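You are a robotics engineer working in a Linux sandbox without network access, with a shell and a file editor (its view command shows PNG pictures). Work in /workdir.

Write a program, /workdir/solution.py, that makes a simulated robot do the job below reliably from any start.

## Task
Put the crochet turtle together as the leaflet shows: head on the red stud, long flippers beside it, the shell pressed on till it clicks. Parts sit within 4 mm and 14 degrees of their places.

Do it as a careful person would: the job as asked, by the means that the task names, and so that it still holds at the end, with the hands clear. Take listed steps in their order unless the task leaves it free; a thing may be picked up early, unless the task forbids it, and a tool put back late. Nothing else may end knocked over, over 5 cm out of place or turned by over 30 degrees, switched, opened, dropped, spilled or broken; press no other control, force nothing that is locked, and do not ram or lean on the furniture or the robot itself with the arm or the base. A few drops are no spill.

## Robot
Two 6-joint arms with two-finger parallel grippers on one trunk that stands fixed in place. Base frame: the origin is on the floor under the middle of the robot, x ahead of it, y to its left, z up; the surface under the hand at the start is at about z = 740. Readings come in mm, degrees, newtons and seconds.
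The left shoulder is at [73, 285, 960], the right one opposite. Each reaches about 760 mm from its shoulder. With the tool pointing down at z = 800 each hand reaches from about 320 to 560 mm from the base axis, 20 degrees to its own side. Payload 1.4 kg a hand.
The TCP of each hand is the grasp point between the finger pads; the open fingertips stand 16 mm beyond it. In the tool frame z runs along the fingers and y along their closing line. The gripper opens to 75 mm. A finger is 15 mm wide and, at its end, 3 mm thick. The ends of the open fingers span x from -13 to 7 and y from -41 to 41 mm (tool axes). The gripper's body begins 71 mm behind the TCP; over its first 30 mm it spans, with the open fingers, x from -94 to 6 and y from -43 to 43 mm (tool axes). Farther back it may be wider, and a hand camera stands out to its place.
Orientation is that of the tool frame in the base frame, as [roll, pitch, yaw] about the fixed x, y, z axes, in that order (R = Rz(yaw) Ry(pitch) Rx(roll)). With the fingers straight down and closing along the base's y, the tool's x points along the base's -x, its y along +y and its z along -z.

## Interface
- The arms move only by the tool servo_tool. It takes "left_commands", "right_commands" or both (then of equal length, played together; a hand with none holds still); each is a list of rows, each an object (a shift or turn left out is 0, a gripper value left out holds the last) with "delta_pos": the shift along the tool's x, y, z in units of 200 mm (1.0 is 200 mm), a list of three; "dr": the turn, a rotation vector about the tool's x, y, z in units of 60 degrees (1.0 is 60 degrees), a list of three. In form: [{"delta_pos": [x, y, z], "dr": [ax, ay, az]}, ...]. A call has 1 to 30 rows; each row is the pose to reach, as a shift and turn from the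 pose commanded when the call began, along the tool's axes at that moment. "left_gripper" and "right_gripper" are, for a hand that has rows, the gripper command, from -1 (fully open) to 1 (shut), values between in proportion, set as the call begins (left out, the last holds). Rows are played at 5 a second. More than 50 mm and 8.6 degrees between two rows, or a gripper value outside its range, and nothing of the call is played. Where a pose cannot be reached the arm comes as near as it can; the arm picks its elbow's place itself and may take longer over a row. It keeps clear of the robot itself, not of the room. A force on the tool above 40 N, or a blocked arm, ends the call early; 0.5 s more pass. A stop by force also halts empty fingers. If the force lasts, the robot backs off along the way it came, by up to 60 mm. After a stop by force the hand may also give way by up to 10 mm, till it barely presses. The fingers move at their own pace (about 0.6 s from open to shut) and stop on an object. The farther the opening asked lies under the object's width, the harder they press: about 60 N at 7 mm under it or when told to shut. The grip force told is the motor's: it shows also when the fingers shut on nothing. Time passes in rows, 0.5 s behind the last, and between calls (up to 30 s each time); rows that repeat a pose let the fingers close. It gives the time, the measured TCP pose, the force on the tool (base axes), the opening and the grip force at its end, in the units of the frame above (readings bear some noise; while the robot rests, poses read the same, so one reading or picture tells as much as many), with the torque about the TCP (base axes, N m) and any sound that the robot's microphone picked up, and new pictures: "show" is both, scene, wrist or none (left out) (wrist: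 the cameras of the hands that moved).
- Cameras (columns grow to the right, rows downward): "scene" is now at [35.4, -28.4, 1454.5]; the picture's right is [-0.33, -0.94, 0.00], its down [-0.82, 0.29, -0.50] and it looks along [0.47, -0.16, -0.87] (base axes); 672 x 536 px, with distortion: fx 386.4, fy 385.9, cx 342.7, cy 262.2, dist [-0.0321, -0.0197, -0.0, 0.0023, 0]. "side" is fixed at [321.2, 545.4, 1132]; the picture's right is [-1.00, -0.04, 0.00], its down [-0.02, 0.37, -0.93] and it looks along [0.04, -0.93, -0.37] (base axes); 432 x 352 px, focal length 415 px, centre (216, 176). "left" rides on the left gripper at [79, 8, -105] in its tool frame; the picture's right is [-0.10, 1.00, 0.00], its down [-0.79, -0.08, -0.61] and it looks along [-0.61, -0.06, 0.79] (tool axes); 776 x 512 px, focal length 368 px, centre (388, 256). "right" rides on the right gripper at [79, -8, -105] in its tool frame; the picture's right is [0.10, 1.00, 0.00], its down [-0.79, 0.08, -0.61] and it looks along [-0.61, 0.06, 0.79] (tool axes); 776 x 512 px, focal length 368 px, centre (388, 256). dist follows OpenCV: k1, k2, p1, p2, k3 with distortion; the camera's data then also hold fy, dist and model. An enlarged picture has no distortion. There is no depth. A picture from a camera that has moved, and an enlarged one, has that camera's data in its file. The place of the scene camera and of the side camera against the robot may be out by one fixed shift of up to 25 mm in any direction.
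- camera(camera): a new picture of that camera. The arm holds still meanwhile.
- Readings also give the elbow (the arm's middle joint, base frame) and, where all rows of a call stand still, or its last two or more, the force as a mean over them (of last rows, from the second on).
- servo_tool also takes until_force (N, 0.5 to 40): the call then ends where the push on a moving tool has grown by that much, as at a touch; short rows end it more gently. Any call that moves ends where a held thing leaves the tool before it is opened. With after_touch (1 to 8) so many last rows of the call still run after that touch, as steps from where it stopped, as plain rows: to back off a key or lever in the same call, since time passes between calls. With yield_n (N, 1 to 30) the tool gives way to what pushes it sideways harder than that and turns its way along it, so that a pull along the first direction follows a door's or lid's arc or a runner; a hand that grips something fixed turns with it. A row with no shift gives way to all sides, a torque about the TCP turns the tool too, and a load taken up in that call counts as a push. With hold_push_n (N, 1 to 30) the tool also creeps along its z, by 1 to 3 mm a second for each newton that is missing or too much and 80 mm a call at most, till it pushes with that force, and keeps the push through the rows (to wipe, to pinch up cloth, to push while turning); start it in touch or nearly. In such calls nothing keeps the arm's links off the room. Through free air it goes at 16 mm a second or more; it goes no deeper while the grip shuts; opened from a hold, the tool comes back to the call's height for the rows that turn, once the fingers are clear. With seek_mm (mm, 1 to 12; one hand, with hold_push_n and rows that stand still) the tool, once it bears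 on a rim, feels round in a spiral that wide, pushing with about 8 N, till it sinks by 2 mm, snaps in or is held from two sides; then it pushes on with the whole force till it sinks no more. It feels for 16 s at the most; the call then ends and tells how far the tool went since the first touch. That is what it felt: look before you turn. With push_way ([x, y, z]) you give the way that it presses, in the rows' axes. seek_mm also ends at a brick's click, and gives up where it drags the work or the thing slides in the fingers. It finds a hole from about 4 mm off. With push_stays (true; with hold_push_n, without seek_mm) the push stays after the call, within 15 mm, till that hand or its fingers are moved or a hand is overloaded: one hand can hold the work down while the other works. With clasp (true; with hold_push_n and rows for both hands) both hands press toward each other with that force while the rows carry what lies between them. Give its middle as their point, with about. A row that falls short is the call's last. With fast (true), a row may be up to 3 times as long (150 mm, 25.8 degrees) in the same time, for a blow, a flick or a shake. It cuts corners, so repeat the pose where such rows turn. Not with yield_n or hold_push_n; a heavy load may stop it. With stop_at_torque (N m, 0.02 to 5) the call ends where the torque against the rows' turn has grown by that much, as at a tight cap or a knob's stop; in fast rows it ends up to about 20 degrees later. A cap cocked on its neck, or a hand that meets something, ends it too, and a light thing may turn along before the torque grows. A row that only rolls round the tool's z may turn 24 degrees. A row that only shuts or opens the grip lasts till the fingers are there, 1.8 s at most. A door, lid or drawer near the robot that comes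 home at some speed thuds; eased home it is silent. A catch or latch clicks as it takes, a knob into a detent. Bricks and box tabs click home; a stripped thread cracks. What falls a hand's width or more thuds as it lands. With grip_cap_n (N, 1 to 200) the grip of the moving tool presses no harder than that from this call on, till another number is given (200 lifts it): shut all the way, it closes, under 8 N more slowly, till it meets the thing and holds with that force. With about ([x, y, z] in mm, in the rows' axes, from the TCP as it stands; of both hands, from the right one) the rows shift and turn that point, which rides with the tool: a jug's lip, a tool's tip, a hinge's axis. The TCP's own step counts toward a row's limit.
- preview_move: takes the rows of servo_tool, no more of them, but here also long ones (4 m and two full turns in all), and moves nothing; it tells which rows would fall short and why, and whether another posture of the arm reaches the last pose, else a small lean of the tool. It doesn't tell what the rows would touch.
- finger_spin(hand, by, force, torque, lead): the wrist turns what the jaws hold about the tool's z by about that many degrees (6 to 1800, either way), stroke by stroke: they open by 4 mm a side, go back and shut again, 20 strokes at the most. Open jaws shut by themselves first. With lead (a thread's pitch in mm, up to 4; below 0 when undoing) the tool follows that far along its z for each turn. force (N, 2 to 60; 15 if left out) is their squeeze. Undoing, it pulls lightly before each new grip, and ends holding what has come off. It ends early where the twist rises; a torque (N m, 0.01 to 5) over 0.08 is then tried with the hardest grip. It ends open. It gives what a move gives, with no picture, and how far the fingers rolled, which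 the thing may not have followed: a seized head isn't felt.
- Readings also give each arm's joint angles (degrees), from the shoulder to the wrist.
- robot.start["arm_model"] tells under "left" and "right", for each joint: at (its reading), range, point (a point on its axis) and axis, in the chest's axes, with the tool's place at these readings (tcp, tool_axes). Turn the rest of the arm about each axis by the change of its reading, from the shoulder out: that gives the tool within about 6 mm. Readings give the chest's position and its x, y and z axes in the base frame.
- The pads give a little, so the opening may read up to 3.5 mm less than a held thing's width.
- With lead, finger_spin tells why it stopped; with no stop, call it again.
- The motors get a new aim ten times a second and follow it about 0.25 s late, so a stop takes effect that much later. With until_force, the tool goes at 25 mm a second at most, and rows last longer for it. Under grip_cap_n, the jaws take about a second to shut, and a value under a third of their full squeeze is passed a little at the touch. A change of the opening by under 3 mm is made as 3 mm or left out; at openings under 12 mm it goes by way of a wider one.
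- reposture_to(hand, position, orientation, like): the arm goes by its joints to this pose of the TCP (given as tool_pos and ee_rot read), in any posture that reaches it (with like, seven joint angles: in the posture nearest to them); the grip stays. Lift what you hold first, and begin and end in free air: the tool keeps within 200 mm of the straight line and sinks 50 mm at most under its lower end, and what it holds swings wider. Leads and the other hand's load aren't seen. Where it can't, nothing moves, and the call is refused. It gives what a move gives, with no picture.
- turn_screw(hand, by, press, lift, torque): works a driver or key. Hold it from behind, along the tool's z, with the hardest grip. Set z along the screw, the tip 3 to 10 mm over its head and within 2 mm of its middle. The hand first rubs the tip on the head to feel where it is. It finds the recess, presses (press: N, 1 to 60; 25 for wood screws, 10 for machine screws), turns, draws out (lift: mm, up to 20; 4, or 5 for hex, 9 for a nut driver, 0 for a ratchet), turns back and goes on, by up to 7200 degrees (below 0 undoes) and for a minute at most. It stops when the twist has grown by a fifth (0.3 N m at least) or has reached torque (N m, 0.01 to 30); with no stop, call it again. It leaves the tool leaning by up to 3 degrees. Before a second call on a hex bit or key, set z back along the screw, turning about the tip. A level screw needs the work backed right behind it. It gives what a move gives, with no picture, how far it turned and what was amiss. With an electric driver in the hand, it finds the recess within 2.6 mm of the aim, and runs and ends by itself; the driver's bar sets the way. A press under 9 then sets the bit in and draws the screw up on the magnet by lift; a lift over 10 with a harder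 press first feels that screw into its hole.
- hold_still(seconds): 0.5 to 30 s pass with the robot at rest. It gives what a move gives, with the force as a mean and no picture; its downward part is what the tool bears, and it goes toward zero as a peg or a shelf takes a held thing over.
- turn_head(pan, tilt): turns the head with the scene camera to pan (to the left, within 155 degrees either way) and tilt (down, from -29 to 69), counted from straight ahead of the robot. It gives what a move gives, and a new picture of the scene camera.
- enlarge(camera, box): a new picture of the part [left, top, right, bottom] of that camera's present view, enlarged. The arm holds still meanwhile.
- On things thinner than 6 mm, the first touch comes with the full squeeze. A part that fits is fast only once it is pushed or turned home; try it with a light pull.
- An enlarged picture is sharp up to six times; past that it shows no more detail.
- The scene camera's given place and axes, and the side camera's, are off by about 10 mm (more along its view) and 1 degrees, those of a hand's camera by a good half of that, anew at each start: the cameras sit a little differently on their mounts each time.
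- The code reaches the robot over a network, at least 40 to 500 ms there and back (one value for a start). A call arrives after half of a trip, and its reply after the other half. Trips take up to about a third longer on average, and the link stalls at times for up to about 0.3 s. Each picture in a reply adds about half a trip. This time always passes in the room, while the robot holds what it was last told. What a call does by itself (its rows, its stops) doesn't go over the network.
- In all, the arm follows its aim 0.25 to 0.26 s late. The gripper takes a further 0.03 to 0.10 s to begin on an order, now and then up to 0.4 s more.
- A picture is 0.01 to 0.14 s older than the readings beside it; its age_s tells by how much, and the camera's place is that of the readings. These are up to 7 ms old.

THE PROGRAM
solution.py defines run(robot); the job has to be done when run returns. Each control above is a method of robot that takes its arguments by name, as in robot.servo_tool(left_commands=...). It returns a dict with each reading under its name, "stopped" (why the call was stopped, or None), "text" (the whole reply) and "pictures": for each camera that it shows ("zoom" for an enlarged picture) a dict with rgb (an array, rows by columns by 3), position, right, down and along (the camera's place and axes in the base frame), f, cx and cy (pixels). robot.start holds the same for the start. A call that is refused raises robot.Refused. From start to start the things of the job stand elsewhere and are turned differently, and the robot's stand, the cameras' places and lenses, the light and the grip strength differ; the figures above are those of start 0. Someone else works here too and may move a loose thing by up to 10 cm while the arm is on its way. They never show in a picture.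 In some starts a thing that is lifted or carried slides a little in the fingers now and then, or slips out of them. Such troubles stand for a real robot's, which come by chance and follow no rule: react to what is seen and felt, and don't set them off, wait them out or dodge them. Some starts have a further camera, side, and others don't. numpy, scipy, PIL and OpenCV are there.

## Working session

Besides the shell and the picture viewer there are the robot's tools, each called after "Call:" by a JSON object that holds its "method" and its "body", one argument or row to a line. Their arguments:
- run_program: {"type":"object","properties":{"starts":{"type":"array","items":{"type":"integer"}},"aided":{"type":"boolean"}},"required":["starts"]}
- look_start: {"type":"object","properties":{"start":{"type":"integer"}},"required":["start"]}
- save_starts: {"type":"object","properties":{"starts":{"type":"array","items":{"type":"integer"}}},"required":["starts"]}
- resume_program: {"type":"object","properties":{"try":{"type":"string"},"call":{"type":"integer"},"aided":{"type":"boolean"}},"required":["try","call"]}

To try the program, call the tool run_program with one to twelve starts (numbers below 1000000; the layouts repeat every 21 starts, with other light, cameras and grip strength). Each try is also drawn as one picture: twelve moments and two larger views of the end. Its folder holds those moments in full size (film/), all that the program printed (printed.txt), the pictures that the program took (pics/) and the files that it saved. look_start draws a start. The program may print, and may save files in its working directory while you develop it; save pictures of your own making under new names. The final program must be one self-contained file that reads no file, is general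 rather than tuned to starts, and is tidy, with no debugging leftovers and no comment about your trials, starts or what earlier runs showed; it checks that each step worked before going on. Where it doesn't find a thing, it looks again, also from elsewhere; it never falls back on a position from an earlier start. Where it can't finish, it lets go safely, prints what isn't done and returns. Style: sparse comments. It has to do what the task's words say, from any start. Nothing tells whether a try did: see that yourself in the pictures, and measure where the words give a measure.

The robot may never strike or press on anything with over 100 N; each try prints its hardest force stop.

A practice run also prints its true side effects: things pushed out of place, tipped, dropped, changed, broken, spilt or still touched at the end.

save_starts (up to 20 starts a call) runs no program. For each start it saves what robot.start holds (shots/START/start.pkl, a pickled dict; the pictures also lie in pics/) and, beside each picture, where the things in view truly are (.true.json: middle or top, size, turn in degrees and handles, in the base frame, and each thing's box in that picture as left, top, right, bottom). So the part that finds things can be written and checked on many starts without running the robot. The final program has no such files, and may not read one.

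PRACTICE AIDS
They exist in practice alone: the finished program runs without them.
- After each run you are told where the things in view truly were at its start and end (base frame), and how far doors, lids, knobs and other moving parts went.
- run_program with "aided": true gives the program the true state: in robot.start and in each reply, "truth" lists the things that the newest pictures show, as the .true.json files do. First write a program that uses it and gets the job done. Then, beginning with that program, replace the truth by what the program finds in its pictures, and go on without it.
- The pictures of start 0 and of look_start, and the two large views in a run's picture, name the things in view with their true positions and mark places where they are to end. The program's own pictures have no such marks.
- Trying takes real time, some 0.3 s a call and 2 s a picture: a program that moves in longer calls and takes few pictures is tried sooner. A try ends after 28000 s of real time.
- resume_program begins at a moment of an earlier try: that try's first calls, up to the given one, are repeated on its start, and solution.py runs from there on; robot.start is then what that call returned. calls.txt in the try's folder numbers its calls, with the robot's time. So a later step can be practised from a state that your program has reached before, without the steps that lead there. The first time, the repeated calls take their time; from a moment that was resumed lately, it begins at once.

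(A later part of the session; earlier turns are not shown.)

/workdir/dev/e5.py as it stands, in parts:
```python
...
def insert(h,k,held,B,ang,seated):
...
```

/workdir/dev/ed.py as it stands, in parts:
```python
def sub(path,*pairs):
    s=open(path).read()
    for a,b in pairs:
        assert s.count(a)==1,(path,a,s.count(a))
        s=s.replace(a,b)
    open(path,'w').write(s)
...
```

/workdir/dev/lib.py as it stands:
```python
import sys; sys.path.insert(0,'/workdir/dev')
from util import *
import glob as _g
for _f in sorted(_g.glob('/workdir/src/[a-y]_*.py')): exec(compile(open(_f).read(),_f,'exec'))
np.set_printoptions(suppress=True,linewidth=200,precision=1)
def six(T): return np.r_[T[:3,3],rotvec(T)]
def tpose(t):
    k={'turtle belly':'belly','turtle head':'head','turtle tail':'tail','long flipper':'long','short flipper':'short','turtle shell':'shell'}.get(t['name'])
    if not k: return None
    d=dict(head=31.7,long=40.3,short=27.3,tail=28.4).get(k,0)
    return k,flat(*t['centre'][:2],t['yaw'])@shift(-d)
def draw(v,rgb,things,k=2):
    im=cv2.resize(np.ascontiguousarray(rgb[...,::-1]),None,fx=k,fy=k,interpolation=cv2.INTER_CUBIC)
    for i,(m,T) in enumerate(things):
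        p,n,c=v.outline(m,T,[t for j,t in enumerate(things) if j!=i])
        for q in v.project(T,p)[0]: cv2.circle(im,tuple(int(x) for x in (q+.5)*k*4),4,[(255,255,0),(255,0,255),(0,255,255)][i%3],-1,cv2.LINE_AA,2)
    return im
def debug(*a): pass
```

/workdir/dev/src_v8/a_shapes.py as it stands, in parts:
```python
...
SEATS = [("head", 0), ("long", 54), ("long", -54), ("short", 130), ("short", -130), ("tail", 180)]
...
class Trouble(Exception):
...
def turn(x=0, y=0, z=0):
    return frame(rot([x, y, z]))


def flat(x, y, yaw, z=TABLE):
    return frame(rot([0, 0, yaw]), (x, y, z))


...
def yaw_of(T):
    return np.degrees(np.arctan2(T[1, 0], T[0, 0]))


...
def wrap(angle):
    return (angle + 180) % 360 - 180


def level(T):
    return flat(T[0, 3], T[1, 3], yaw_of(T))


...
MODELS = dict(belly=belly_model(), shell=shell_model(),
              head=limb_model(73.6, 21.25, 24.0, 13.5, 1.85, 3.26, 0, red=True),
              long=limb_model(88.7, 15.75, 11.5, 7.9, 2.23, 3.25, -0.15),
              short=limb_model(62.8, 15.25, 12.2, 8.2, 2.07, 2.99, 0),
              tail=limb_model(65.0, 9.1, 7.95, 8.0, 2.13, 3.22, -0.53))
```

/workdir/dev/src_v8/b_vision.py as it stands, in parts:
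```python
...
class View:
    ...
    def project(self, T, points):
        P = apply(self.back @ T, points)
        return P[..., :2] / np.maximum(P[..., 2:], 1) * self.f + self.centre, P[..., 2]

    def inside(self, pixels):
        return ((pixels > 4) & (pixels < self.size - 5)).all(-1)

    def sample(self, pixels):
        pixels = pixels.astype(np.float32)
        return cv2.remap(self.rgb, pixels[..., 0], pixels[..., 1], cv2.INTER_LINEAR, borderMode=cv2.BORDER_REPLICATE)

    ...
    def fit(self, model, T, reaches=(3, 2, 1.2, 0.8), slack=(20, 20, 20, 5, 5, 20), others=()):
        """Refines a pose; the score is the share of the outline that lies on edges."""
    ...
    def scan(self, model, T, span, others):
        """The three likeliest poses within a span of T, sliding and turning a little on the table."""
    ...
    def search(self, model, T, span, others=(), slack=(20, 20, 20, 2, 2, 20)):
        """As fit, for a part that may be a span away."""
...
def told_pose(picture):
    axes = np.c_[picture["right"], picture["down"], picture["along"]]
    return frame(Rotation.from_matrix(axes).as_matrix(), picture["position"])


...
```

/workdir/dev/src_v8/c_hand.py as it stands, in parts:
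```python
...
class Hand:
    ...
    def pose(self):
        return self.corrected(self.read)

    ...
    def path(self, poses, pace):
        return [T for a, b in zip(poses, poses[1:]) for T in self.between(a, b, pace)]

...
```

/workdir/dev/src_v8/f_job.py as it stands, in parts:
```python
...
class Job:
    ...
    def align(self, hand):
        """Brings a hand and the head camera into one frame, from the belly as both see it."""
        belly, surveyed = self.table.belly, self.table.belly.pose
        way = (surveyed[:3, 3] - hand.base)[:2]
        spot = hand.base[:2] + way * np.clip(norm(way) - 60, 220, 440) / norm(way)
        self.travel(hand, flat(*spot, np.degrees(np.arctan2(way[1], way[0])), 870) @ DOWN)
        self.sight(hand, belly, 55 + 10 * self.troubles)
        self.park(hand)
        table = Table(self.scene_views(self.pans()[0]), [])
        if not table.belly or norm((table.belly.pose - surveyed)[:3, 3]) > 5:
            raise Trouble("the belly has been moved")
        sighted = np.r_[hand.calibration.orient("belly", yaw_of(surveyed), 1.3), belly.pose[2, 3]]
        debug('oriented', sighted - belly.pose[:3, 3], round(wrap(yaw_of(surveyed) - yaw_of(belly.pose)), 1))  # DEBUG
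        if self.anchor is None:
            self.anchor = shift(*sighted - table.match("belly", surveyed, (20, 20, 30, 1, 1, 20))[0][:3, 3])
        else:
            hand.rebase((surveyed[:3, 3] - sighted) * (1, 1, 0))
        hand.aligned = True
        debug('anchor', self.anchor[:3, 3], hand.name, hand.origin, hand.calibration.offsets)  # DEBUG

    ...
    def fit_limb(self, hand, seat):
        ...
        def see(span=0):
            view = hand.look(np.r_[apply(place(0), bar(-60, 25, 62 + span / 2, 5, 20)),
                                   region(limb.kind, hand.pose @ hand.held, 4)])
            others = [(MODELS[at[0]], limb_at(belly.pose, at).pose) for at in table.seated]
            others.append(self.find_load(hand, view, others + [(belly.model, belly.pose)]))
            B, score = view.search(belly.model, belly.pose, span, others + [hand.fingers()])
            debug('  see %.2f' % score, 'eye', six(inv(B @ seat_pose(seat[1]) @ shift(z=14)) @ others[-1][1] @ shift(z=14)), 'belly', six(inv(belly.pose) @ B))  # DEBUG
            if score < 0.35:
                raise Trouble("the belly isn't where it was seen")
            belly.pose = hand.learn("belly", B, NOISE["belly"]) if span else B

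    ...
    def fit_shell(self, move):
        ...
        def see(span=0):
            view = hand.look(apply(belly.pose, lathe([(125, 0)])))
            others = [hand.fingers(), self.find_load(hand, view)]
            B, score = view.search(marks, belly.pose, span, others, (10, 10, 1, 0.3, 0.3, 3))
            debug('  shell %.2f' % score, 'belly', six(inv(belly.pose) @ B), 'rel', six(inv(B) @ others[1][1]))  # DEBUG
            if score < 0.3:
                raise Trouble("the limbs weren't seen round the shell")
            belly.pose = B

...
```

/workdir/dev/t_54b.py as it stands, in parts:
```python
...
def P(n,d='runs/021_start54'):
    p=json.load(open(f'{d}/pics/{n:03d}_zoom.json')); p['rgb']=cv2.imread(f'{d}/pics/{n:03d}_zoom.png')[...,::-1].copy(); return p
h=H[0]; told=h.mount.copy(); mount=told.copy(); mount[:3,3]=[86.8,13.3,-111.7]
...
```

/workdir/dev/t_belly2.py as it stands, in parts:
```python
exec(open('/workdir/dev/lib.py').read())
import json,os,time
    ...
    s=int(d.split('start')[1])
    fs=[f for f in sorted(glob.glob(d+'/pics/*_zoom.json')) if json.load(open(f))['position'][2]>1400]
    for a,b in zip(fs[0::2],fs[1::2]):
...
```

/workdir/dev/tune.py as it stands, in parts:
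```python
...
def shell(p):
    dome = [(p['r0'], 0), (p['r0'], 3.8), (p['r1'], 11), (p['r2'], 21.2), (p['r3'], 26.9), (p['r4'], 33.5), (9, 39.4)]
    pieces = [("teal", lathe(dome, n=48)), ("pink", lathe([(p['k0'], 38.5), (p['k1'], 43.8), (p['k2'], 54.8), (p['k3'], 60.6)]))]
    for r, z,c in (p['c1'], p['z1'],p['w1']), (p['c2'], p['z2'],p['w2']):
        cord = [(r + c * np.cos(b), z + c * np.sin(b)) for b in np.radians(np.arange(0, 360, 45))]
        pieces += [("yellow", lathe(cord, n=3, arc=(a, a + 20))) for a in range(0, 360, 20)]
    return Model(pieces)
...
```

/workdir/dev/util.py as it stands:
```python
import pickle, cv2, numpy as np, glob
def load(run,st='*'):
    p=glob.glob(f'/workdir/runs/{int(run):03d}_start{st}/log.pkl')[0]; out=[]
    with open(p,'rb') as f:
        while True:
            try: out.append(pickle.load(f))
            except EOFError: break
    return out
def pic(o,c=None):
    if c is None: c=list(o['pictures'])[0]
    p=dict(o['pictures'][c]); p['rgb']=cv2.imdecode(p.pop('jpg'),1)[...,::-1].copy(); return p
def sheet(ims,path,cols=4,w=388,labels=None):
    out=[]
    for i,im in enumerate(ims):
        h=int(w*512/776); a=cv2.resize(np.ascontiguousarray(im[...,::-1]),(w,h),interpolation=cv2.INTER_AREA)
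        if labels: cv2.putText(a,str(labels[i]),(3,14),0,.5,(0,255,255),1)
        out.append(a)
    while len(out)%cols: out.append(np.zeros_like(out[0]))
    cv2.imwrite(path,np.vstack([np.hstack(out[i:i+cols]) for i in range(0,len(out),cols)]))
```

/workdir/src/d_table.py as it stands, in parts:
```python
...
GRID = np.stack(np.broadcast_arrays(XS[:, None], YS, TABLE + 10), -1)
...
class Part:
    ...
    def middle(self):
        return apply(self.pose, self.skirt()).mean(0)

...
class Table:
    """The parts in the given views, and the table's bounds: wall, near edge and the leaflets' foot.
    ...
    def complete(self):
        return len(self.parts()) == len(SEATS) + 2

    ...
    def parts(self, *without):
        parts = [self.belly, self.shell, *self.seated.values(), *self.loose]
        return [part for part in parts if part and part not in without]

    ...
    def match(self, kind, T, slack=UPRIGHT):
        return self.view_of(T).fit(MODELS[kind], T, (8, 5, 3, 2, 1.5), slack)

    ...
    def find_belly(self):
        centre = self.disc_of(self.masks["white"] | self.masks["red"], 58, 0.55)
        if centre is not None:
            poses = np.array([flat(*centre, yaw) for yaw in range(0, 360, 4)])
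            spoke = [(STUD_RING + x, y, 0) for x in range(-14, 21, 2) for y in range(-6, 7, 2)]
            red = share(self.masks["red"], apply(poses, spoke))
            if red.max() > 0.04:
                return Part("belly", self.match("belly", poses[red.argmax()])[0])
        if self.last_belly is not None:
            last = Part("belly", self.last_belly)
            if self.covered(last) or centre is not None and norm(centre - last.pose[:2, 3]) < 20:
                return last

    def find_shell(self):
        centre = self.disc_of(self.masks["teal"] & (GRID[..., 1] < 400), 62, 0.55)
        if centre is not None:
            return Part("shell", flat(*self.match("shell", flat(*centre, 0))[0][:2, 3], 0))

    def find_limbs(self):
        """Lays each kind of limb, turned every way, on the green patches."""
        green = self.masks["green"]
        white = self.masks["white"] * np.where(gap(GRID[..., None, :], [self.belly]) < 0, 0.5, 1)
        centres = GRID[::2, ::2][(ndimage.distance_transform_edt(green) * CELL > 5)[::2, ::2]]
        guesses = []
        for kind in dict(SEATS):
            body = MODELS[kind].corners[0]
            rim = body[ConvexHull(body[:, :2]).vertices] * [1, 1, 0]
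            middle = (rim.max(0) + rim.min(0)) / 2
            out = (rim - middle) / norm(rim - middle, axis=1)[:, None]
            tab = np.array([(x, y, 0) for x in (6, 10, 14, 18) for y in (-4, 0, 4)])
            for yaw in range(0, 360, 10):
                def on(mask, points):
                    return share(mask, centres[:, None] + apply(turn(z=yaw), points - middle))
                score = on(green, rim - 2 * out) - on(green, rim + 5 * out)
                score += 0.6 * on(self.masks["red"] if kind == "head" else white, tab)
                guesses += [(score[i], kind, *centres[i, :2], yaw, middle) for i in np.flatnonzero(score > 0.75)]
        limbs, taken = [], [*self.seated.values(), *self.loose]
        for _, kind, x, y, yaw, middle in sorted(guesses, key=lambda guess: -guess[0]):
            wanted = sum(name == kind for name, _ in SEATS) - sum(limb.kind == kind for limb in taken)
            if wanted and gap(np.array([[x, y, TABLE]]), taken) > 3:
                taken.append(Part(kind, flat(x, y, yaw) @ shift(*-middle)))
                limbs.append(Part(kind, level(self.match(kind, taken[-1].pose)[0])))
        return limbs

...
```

```bash
cd /workdir && export OMP_NUM_THREADS=1 OPENBLAS_NUM_THREADS=1 && python - <<'EOF'
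import sys; sys.path.insert(0,'dev')
from ed import sub
sub('src/d_table.py',("""                return Part("belly", self.match("belly", poses[red.argmax()])[0])
""","""                fits = [self.match("belly", poses[red.argmax()] @ turn(z=yaw)) for yaw in (0, -8, 8)]
                return Part("belly", max(fits, key=by_score)[0])
"""))
sub('src/f_job.py',("""raise Trouble("the belly has been moved")""","""raise Trouble("the belly isn't where it was seen")"""))
EOF
cat > dev/t_margin.py <<'EOF'
exec(open('/workdir/dev/lib.py').read())
import json,os,re
src=open('/workdir/src/d_table.py').read().replace('for _, kind, x, y, yaw, middle in sorted','for sc, kind, x, y, yaw, middle in sorted').replace(
 """                limbs.append(Part(kind, level(self.match(kind, taken[-1].pose)[0])))""",
 """                m=self.match(kind, taken[-1].pose); limbs.append(Part(kind, level(m[0]))); limbs[-1].sc=(sc,m[1],wrap(yaw_of(m[0])-yaw))""")
exec(src)
def P(f):
    p=json.load(open(f)); p['rgb']=cv2.imread(f[:-4]+'png')[...,::-1].copy(); return p
for d in sys.argv[1:]:
    fs=[f for f in sorted(glob.glob(d+'/pics/*_zoom.json')) if json.load(open(f))['position'][2]>1400]
    rows=[];sh=[];prev=None;jumps=[]
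    for a,b in zip(fs[0::2],fs[1::2]):
        ps=[P(a),P(b)]; t=Table([View(p,told_pose(p)) for p in ps],SEATS,None)
        if not t.complete(): print('  INCOMPLETE',a,[p.kind for p in t.parts()])
        rows+=[(l.sc,l.kind,os.path.basename(a)[:3]) for l in t.loose]
        k=cv2.getStructuringElement(cv2.MORPH_ELLIPSE,(63,63)); sh.append(cv2.filter2D((t.masks['teal']&(GRID[...,1]<400)).astype(np.float32),-1,k/k.sum()).max())
        if prev:
            ch=[(p.kind,round(min(norm(p.middle()-q.middle()) for q in prev.parts() if q.kind==p.kind))) for p in t.parts() if any(q.kind==p.kind for q in prev.parts())]
            jumps.append(os.path.basename(a)[:3]+':'+','.join(f'{k}{v}' for k,v in ch if v>6))
        prev=t
    lo=min(rows,key=lambda r:r[0][0]); lf=min(rows,key=lambda r:r[0][1])
    print(os.path.basename(d),'guess %.2f %s %s'%(lo[0][0],*lo[1:]),'fit %.2f %s %s'%(lf[0][1],*lf[1:]),'shell %.2f'%min(sh),'|',' '.join(jumps),flush=True)
EOF
(python dev/t_margin.py runs/026_* > /tmp/b1.txt 2>&1 &) ; python dev/t_margin.py runs/027_* > /tmp/b2.txt 2>&1; while pgrep -f t_margin >/dev/null; do sleep 3; done; cat /tmp/b1.txt /tmp/b2.txt
```

```text
026_start67 guess 1.24 long 011 fit 0.51 head 048 shell 0.66 | 017: 020: 048:belly87 056: 058: 085:short163 132:head287 154:long45 194:long242 218:short80 254:long127 296:short93 342:short103 365:tail123 402:tail245
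026_start68 guess 1.22 tail 367 fit 0.44 short 285 shell 0.67 | 014: 016: 023: 025: 052:short143 081:belly104 107:head391 113:head62 173:head253 214:long160 249:long127 285:short126 309:short85 346:short104 367:tail34 405:tail264
026_start69 guess 1.17 tail 074 fit 0.52 tail 216 shell 0.64 | 013: 015: 042:tail113 068:belly273 074: 076: 114:head206 137:long64 177:long203 216:long127 256:short80 304:short61 345:tail102
026_start70 guess 1.34 short 014 fit 0.46 tail 328 shell 0.66 | 014: 016: 044:short199 070:belly213 076: 079: 123:head283 147:short99 186:long136 193:long106 216:long124 264:long127 305:short113 328:short109 372:short103 394:tail113 430:tail251 451:shell208
026_start71 guess 1.24 tail 014 fit 0.42 head 104 shell 0.70 | 014: 016: 042: 069:tail244 098:belly189,head297 104: 106: 149:head163 188:long226 210:long59 248:long127 295:short89 320:short42 362:short103 398:tail255
026_start72 guess 1.27 long 054 fit 0.45 long 220 shell 0.68 | 013: 016: 023: 025: 054:long201 084:belly197 108:head84 153:head306 198:long269 220:long106 265:long127 303:short77 328:short142 373:short103 394:tail187 433:tail110
026_start73 guess 1.18 head 013 fit 0.16 short 122 shell 0.63 | 013: 015: 023: 025: 052:belly29,long131,short77 075:head54 122:head326 145:short248,long211 173:long146 213:long211 255:long128 304:short120 340:short103 361:tail79 402:tail253
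026_start74 guess 1.29 long 007 fit 0.34 long 047 shell 0.68 | 013: 015: 022: 024: 047:belly38 074:long173 123:head262 165:long164 201:long99 223:short98 262:short151 290:short86 330:short103 352:tail32 390:tail153
026_start75 guess 1.22 tail 007 fit 0.28 head 013 shell 0.68 | 013: 015: 023: 025: 049:belly36 098:head210 138:long231 183:long127 204:short128 244:short154 265:short41 306:short99 329:tail209 378:tail104
026_start76 guess 1.27 long 007 fit 0.29 head 081 shell 0.69 | 013: 016: 023: 025: 051:tail119 081:belly122 122:head242 167:long180 205:long128 244:short178 269:short37 309:short103 345:tail140
026_start77 guess 1.26 long 016 fit 0.47 long 081 shell 0.69 | 013: 016: 023: 025: 032:short84 058:belly84 081:head31 119:head217 154:long152 198:long122 223:short82 264:short90 301:short103 338:tail168
026_start78 guess 1.29 long 013 fit 0.47 short 240 shell 0.67 | 013: 016: 023: 025: 050:short76 076:belly83 117:head176 158:long129 200:long127 240:short96 262:short156 303:short103 324:tail268 372:tail109
027_start79 guess 1.27 tail 016 fit 0.31 long 023 shell 0.70 | 013: 016: 023: 025: 054:belly43 077:head60 114:head115 139:long143 181:long227 206:long240 243:long127 283:short75 304:short78 341:short103 364:tail105 401:tail115
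027_start80 guess 1.08 tail 007 fit 0.34 long 007 shell 0.68 | 014: 016: 023: 025: 052:short142 078:short65 106:belly148 145:head88 180:long213 201:long39 246:long127 280:short100 300:short40 345:short103 368:tail265 408:tail74
027_start81 guess 1.29 head 007 fit 0.47 long 082 shell 0.70 | 013: 015: 022: 024: 055:tail187 082:belly125 129:head224 153:short53 195:long145 218:long75 263:long127 306:short183 332:short104 417:short103 456:tail120
027_start82 guess 1.24 head 010 fit 0.17 long 246 shell 0.69 | 010:belly9,shell11,short9,long8,long13,tail8,short9,head12 013:belly20,shell24,short18,long23,long16,short19,tail16,head23 024:belly11,shell13,long9,short9,long10,tail9,short10,head12 027:belly9,shell11,short9,long7,long14,tail7,short8,head12 030:belly20,shell24,short18,long22,long16,short18,tail16,head23 041:belly21,shell24,short18,long22,long16,tail17,short19,head22 044:belly20,shell24,short20,long26,long16,short18,tail17,head22 052:belly19,shell24,short20,long26,long17,tail16,short18,head23 054: 061: 064:belly20,shell24,short20,long26,long16,short18,tail16,head23 071: 073: 080: 082: 109:long171 138:belly212 177:belly8,shell13,head303,long10,long10,short13,tail10,short11 182: 184: 224:long177 246:long209 286:long127 313:short97 349:short127 374:short242 424:short103 449:tail331 490:tail243
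027_start83 guess 1.36 long 007 fit 0.43 tail 054 shell 0.67 | 013: 016: 023: 054:short119 079:belly107 120:head145 126: 128: 166:long259 188:long48 227:long127 267:short88 290:short33 331:short103 352:tail130 394:tail140
027_start84 guess 1.24 tail 044 fit 0.43 head 132 shell 0.65 | 014: 016: 044:tail203 070:long217 095:belly296 101: 103: 132:head452 174:head154 213:long263 238:long86 278:long127 321:short92 357:short89 402:tail226
027_start85 guess 1.24 tail 007 fit 0.42 short 014 shell 0.70 | 014: 016: 023: 025: 035:short108 060:belly73 104:head185 146:long173 190:long118 225:short101 267:short103 292:tail303 340:tail92
027_start86 guess 1.08 tail 007 fit 0.26 long 023 shell 0.72 | 014: 016: 023: 025: 051:short129 080:belly68 106:head541 148:head106 187:long117 224:long125 285:short106 307:short45 344:short103 368:tail180 404:tail253
027_start87 guess 1.34 short 050 fit 0.42 tail 023 shell 0.68 | 013: 016: 023: 025: 050:short96 075:belly67 097:head47 143:head258 167:long76 205:long176 226:long74 268:long83 317:short73 356:short103 377:tail166 422:tail144
```

```bash
cd /workdir && export OMP_NUM_THREADS=1 OPENBLAS_NUM_THREADS=1 && cat > dev/t_top.py <<'EOF'
exec(open('/workdir/dev/lib.py').read())
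import json
def P(d,n):
    p=json.load(open(f'{d}/pics/{n:03d}_zoom.json')); p['rgb']=cv2.imread(f'{d}/pics/{n:03d}_zoom.png')[...,::-1].copy(); return p
ims=[]
for a in sys.argv[1:]:
    r,s,n=map(int,a.split(':')); d=f'runs/{r:03d}_start{s}'; im=np.zeros(GRID.shape,np.uint8)
    for p in (P(d,n),P(d,n+1)):
        v=View(p,told_pose(p)); q=v.project(np.eye(4),GRID)[0]; m=v.inside(q); im[m]=np.clip(v.sample(q)*1.3,0,255)[m]
    im=np.ascontiguousarray(im[20:270,90:510][::-1,::-1,::-1]); cv2.putText(im,a,(3,14),0,.5,(0,255,255),1); ims.append(im)
while len(ims)%4: ims.append(ims[0]*0)
cv2.imwrite('v/top.png',np.vstack([np.hstack(ims[i:i+4]) for i in range(0,len(ims),4)]))
EOF
python dev/t_top.py 26:73:25 26:73:52 26:73:122 26:73:145 26:71:16 26:71:42 26:71:69 26:71:98 26:68:107 26:68:113 26:70:186 26:70:193 26:77:25 26:77:32 27:85:25 27:85:35 27:83:7 27:83:16 27:83:120 27:83:126
python - <<'EOF'
import sys; sys.path.insert(0,'dev')
from util import *
import os
fs=[f for f in sorted(glob.glob('runs/027_start81/pics/*_zoom.png')) if 334<int(os.path.basename(f)[:3])<417]
print(len(fs)); sheet([cv2.imread(f)[...,::-1] for f in fs],'v/s81.png',cols=6,w=280,labels=[os.path.basename(f)[:3] for f in fs])
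EOF
```

```text
31
```

View /workdir/v/top.png

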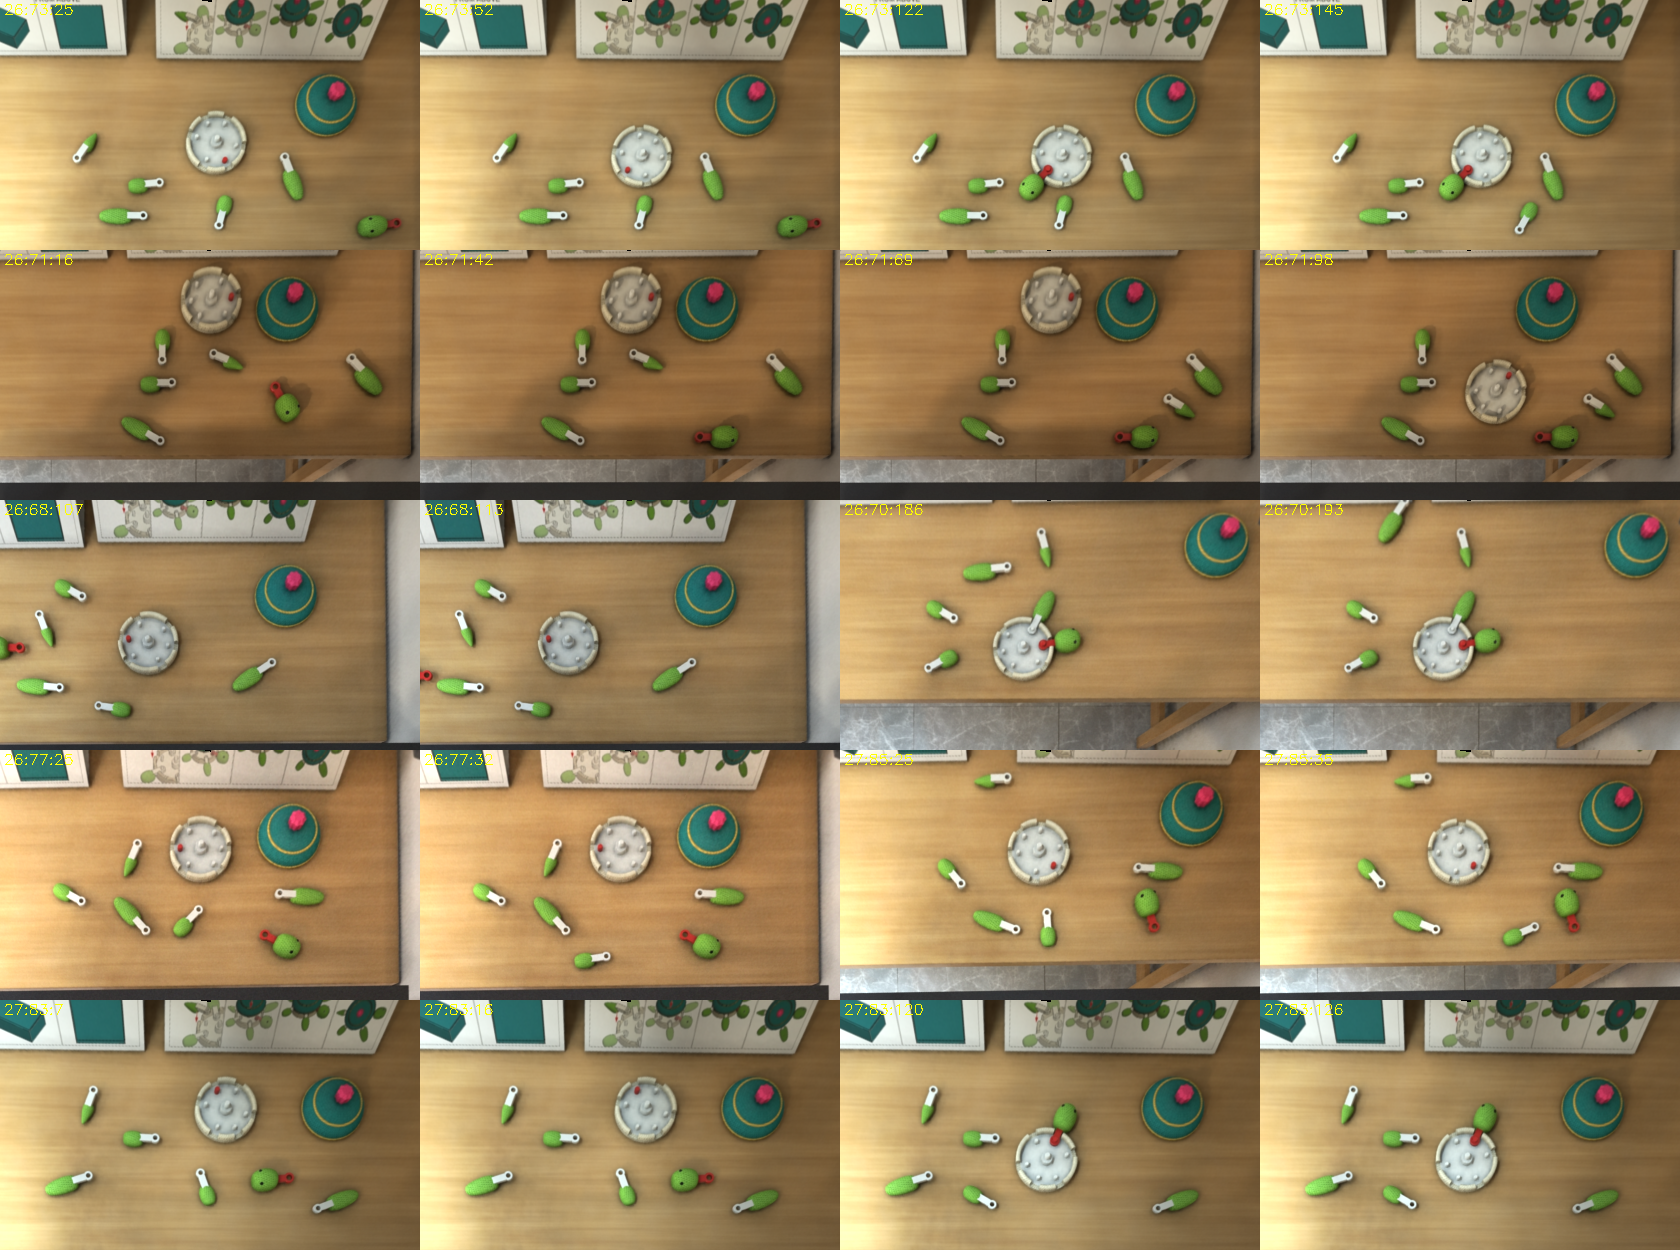

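View /workdir/v/s81.png

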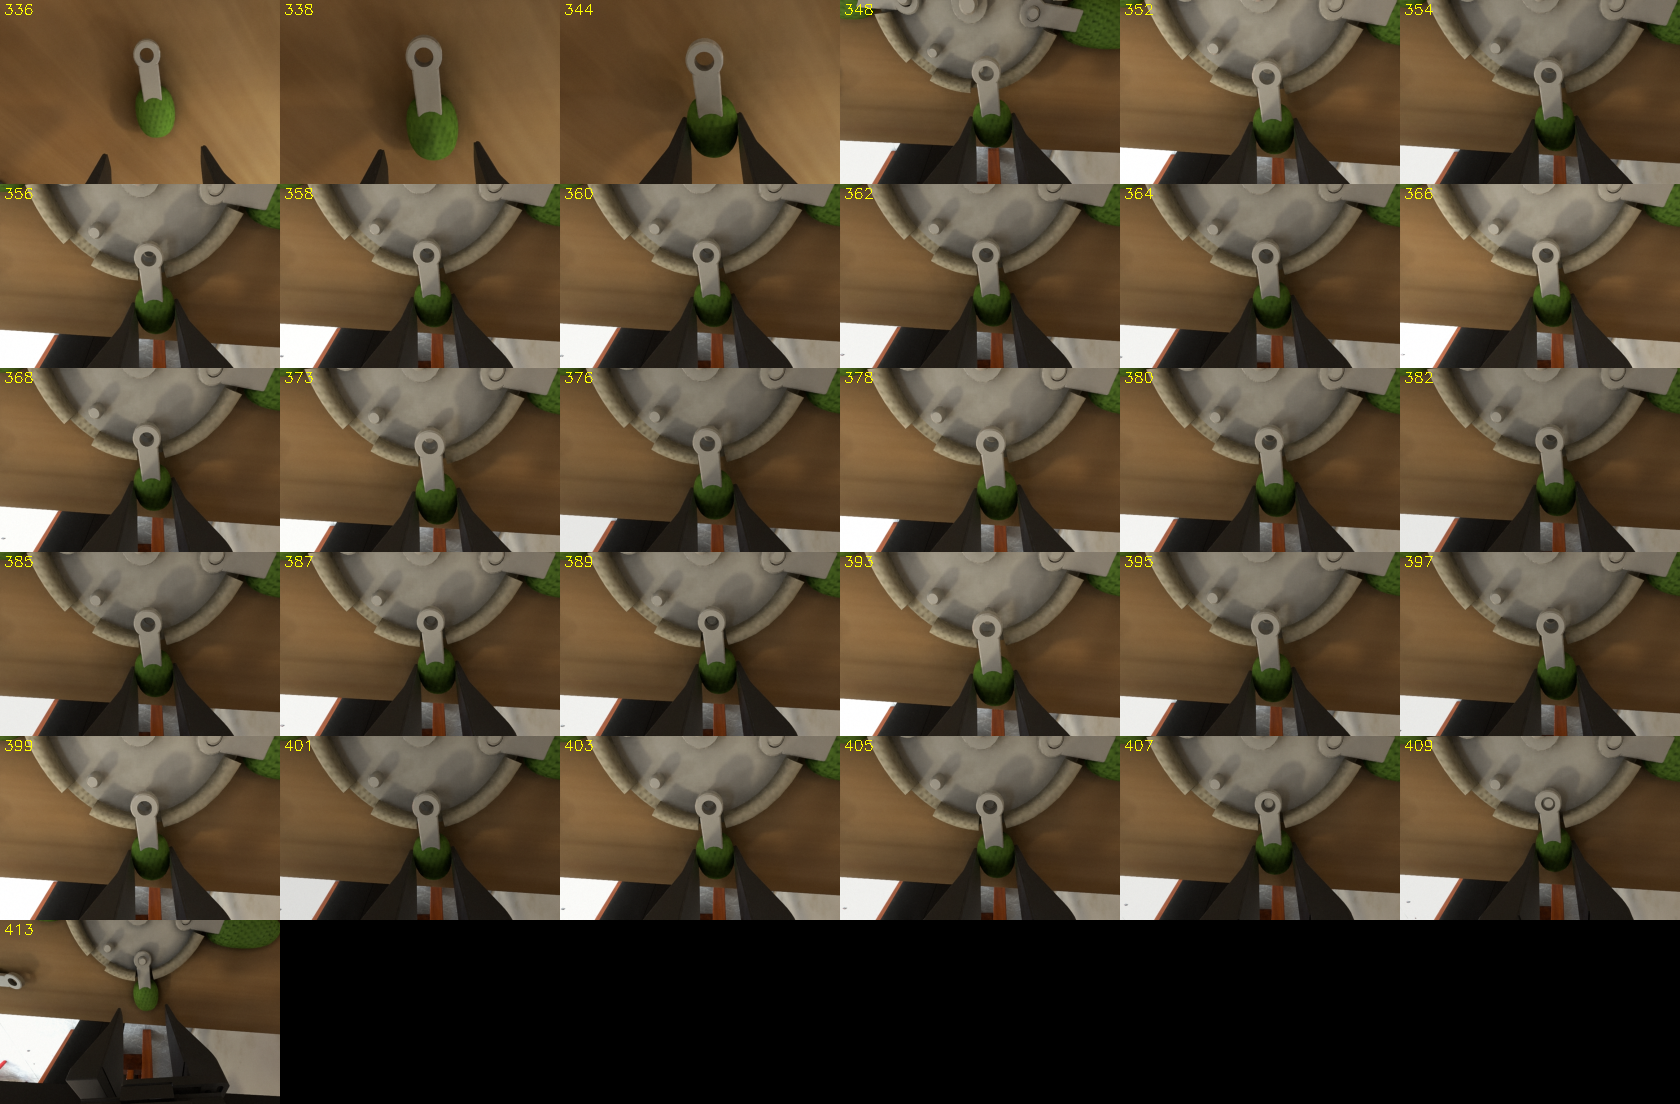

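```bash
cd /workdir && export OMP_NUM_THREADS=1 OPENBLAS_NUM_THREADS=1 && head -24 runs/027_start83/calls.txt | awk '{printf "%s:%s:%s ", $1,$2,$4}'; echo; ls runs/027_start83/pics | grep png | head -18 | tr '\n' ' '; python - <<'EOF'
exec(open('/workdir/dev/lib.py').read())
import json,os
def P(f):
    p=json.load(open(f)); p['rgb']=cv2.imread(f[:-4]+'png')[...,::-1].copy(); return p
fs=[f for f in sorted(glob.glob('runs/027_start83/pics/*_zoom.json')) if json.load(open(f))['position'][2]<1400 and int(os.path.basename(f)[:3])<24]
fs+=[f for f in sorted(glob.glob('runs/027_start83/pics/*_zoom.json')) if json.load(open(f))['position'][2]<1400 and 120<int(os.path.basename(f)[:3])<126]
sheet([P(f)['rgb'] for f in fs],'v/s83.png',cols=3,w=520,labels=[os.path.basename(f)[:3] for f in fs])
for f in fs: print(f,json.load(open(f)))
Table.find_limbs=lambda s:[]
k=cv2.getStructuringElement(cv2.MORPH_ELLIPSE,(63,63)); out=[]
for d in sorted(glob.glob('runs/02[1-7]_*')):
    g=[f for f in sorted(glob.glob(d+'/pics/*_zoom.json'))[:8] if json.load(open(f))['position'][2]>1400][:2]
    if len(g)<2: continue
    t=Table([View(p,told_pose(p)) for p in map(P,g)],[],None); m=(t.masks['teal']&(GRID[...,1]<400))
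    f=lambda m:cv2.filter2D(m.astype(np.float32),-1,k/k.sum()).max()
    out.append((f(m),f(m&(norm(GRID[...,:2]-t.shell.pose[:2,3],axis=2)>95))))
o=np.array(out); print(len(o),'true',np.sort(o[:,0])[:6].round(2).tolist(),'false',np.sort(o[:,1])[-6:].round(2).tolist())
EOF
```

```text
1:3.5:servo_tool 2:7.0:servo_tool 3:7.3:enlarge 4:7.7:enlarge 5:9.2:turn_head 6:9.5:enlarge 7:9.9:enlarge 8:14.9:servo_tool 9:15.1:enlarge 10:19.9:servo_tool 11:20.1:enlarge 12:20.4:enlarge 13:21.9:enlarge 14:22.2:enlarge 15:28.3:servo_tool 16:28.6:enlarge 17:34.6:servo_tool 18:34.8:enlarge 19:35.1:enlarge 20:46.6:servo_tool 21:48.1:servo_tool 22:48.4:enlarge 23:50.3:servo_tool 24:50.5:enlarge 
000_left.png 000_right.png 000_scene.png 000_side.png 004_zoom.png 005_zoom.png 006_scene.png 007_zoom.png 008_zoom.png 011_zoom.png 013_zoom.png 015_zoom.png 016_zoom.png 017_zoom.png 020_zoom.png 023_zoom.png 024_zoom.png 028_zoom.png runs/027_start83/pics/004_zoom.json {'position': [198.2, 307.5, 1139.0], 'right': [0.0649, 0.9953, 0.0717], 'down': [0.0401, -0.0743, 0.9964], 'along': [0.997, -0.0618, -0.0448], 'f': 546.8, 'cx': 385.0, 'cy': 218.8, 'age_s': 0.094}
runs/027_start83/pics/005_zoom.json {'position': [199.5, -308.0, 1137.2], 'right': [-0.0644, 0.9954, -0.0717], 'down': [0.0417, 0.0746, 0.9963], 'along': [0.9971, 0.0611, -0.0463], 'f': 550.7, 'cx': 399.2, 'cy': 215.6, 'age_s': 0.078}
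runs/027_start83/pics/011_zoom.json {'position': [331.4, -193.1, 976.4], 'right': [-0.4769, 0.8789, 0.0009], 'down': [0.6926, 0.3752, 0.616], 'along': [0.5411, 0.2945, -0.7877], 'f': 573.2, 'cx': 384.9, 'cy': 368.2, 'age_s': 0.077}
runs/027_start83/pics/020_zoom.json {'position': [315.9, 44.5, 974.6], 'right': [0.7856, 0.6187, -0.0016], 'down': [0.4862, -0.6158, 0.62], 'along': [0.3826, -0.4878, -0.7846], 'f': 710.7, 'cx': 300.1, 'cy': 195.1, 'age_s': 0.099}
runs/027_start83/pics/124_zoom.json {'position': [285.6, 14.2, 980.9], 'right': [0.8402, 0.5417, -0.0238], 'down': [0.4256, -0.6316, 0.648], 'along': [0.3361, -0.5546, -0.7613], 'f': 495.6, 'cx': 410.2, 'cy': 344.9, 'age_s': 0.092}
49 true [0.6399999856948853, 0.6399999856948853, 0.6399999856948853, 0.6499999761581421, 0.6499999761581421, 0.6499999761581421] false [0.0, 0.0, 0.0, 0.0, 0.0, 0.0]
```

View /workdir/v/s83.png

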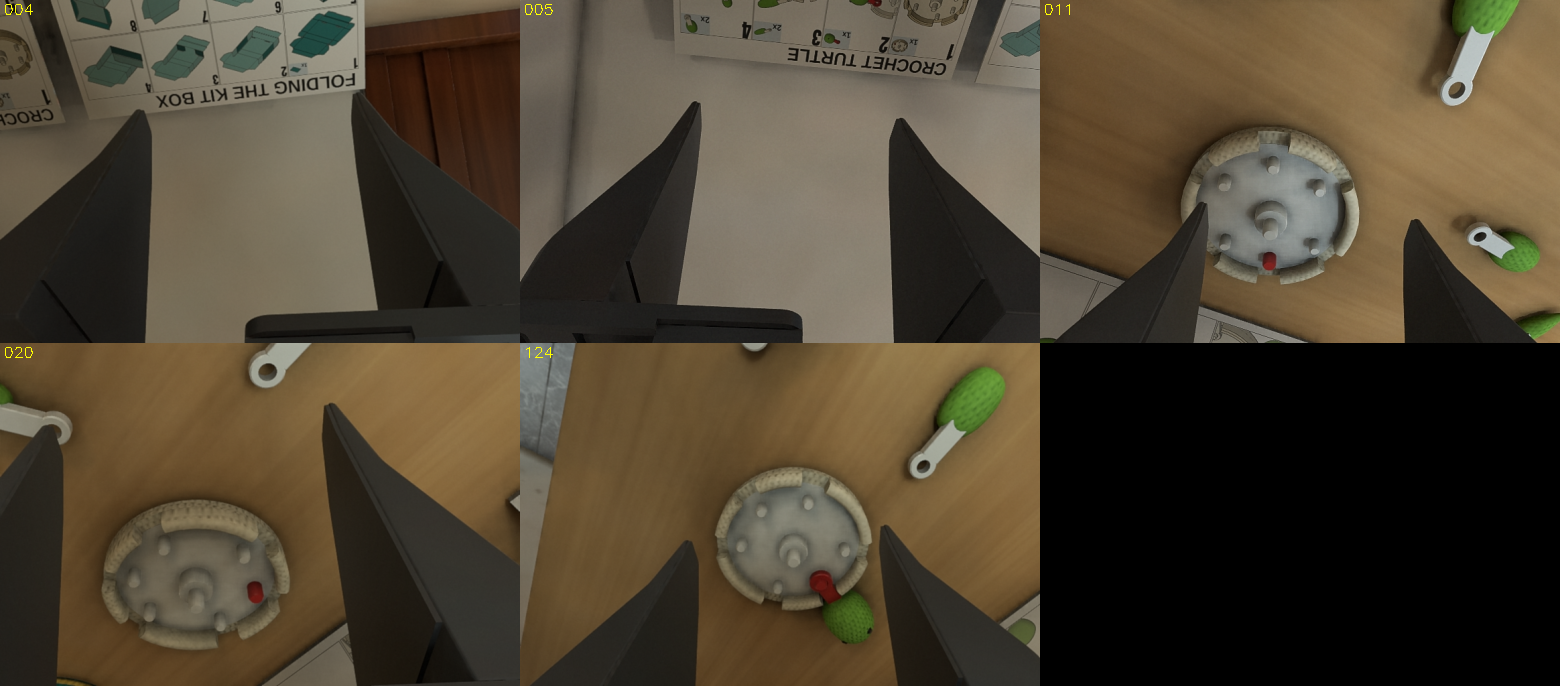

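```bash
cd /workdir && export OMP_NUM_THREADS=1 OPENBLAS_NUM_THREADS=1 && python - <<'EOF'
import sys; sys.path.insert(0,'dev')
from ed import sub
sub('src/d_table.py',("(GRID[..., 1] < 400), 62, 0.55)","(GRID[..., 1] < 400), 62, 0.45)"))
exec(open('/workdir/dev/lib.py').read())
import json,os
def P(f):
    p=json.load(open(f)); p['rgb']=cv2.imread(f[:-4]+'png')[...,::-1].copy(); return p
p=P('runs/027_start83/pics/020_zoom.json'); v=View(p,told_pose(p)); B=flat(472,-140,25)
T,s=v.search(MODELS['belly'],B,55); print(s,six(inv(B)@T))
for G in v.scan(MODELS['belly'],B,55,()):
    print('scan',six(inv(B)@G))
    for sl in ((20,20,20,2,2,20),(20,20,20,5,5,20)):
        U,_=v.fit(MODELS['belly'],G,(6,4),np.minimum(sl,(20,20,8,sl[3]/2,sl[4]/2,10))); U,s=v.fit(MODELS['belly'],U,(4,2.5,1.5,.9),sl); print('  ',round(s,2),six(inv(B)@U))
        U,s=v.fit(MODELS['belly'],U,(4,2.5,1.5,.9),sl); print('     ',round(s,2),six(inv(B)@U))
cv2.imwrite('v/s.png',draw(v,p['rgb'],[(MODELS['belly'],T)],1))
EOF
```

```text
0.20378409331469083 [ -7.9 -14.8   9.    2.6   0.6   2.2]
scan [ -3.8 -25.8   0.    0.    0.    0. ]
   0.2 [ -7.9 -14.8   9.    2.6   0.6   2.2]
      0.21 [ -8.  -14.6   9.1   2.7   0.7   2.1]
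   0.21 [ -7.9 -14.7   9.    2.7   0.8   2.2]
      0.21 [ -8.1 -14.5   9.2   2.7   0.9   2.2]
scan [ -1.8 -51.2   0.    0.    0.   -6. ]
   0.14 [ -0.7 -52.6  -0.1  -0.2   1.6  -6.2]
      0.15 [ -0.9 -51.5   0.7   0.    1.8  -6.1]
   0.13 [ -0.6 -52.8  -0.3  -0.2   1.5  -8.8]
      0.14 [ -0.7 -53.   -0.5  -0.2   1.5  -7.8]
scan [  3.3 -40.2   0.    0.    0.    0. ]
   0.12 [ -0.7 -29.    9.2  -0.2   1.6  -2.7]
      0.16 [ -3.4 -24.3  14.9  -1.2   4.   -1.9]
   0.16 [ -4.1 -25.2  14.4  -2.3   5.7  -1.5]
      0.31 [ -8.9 -13.7  20.8  -3.5   2.4   0.6]
```

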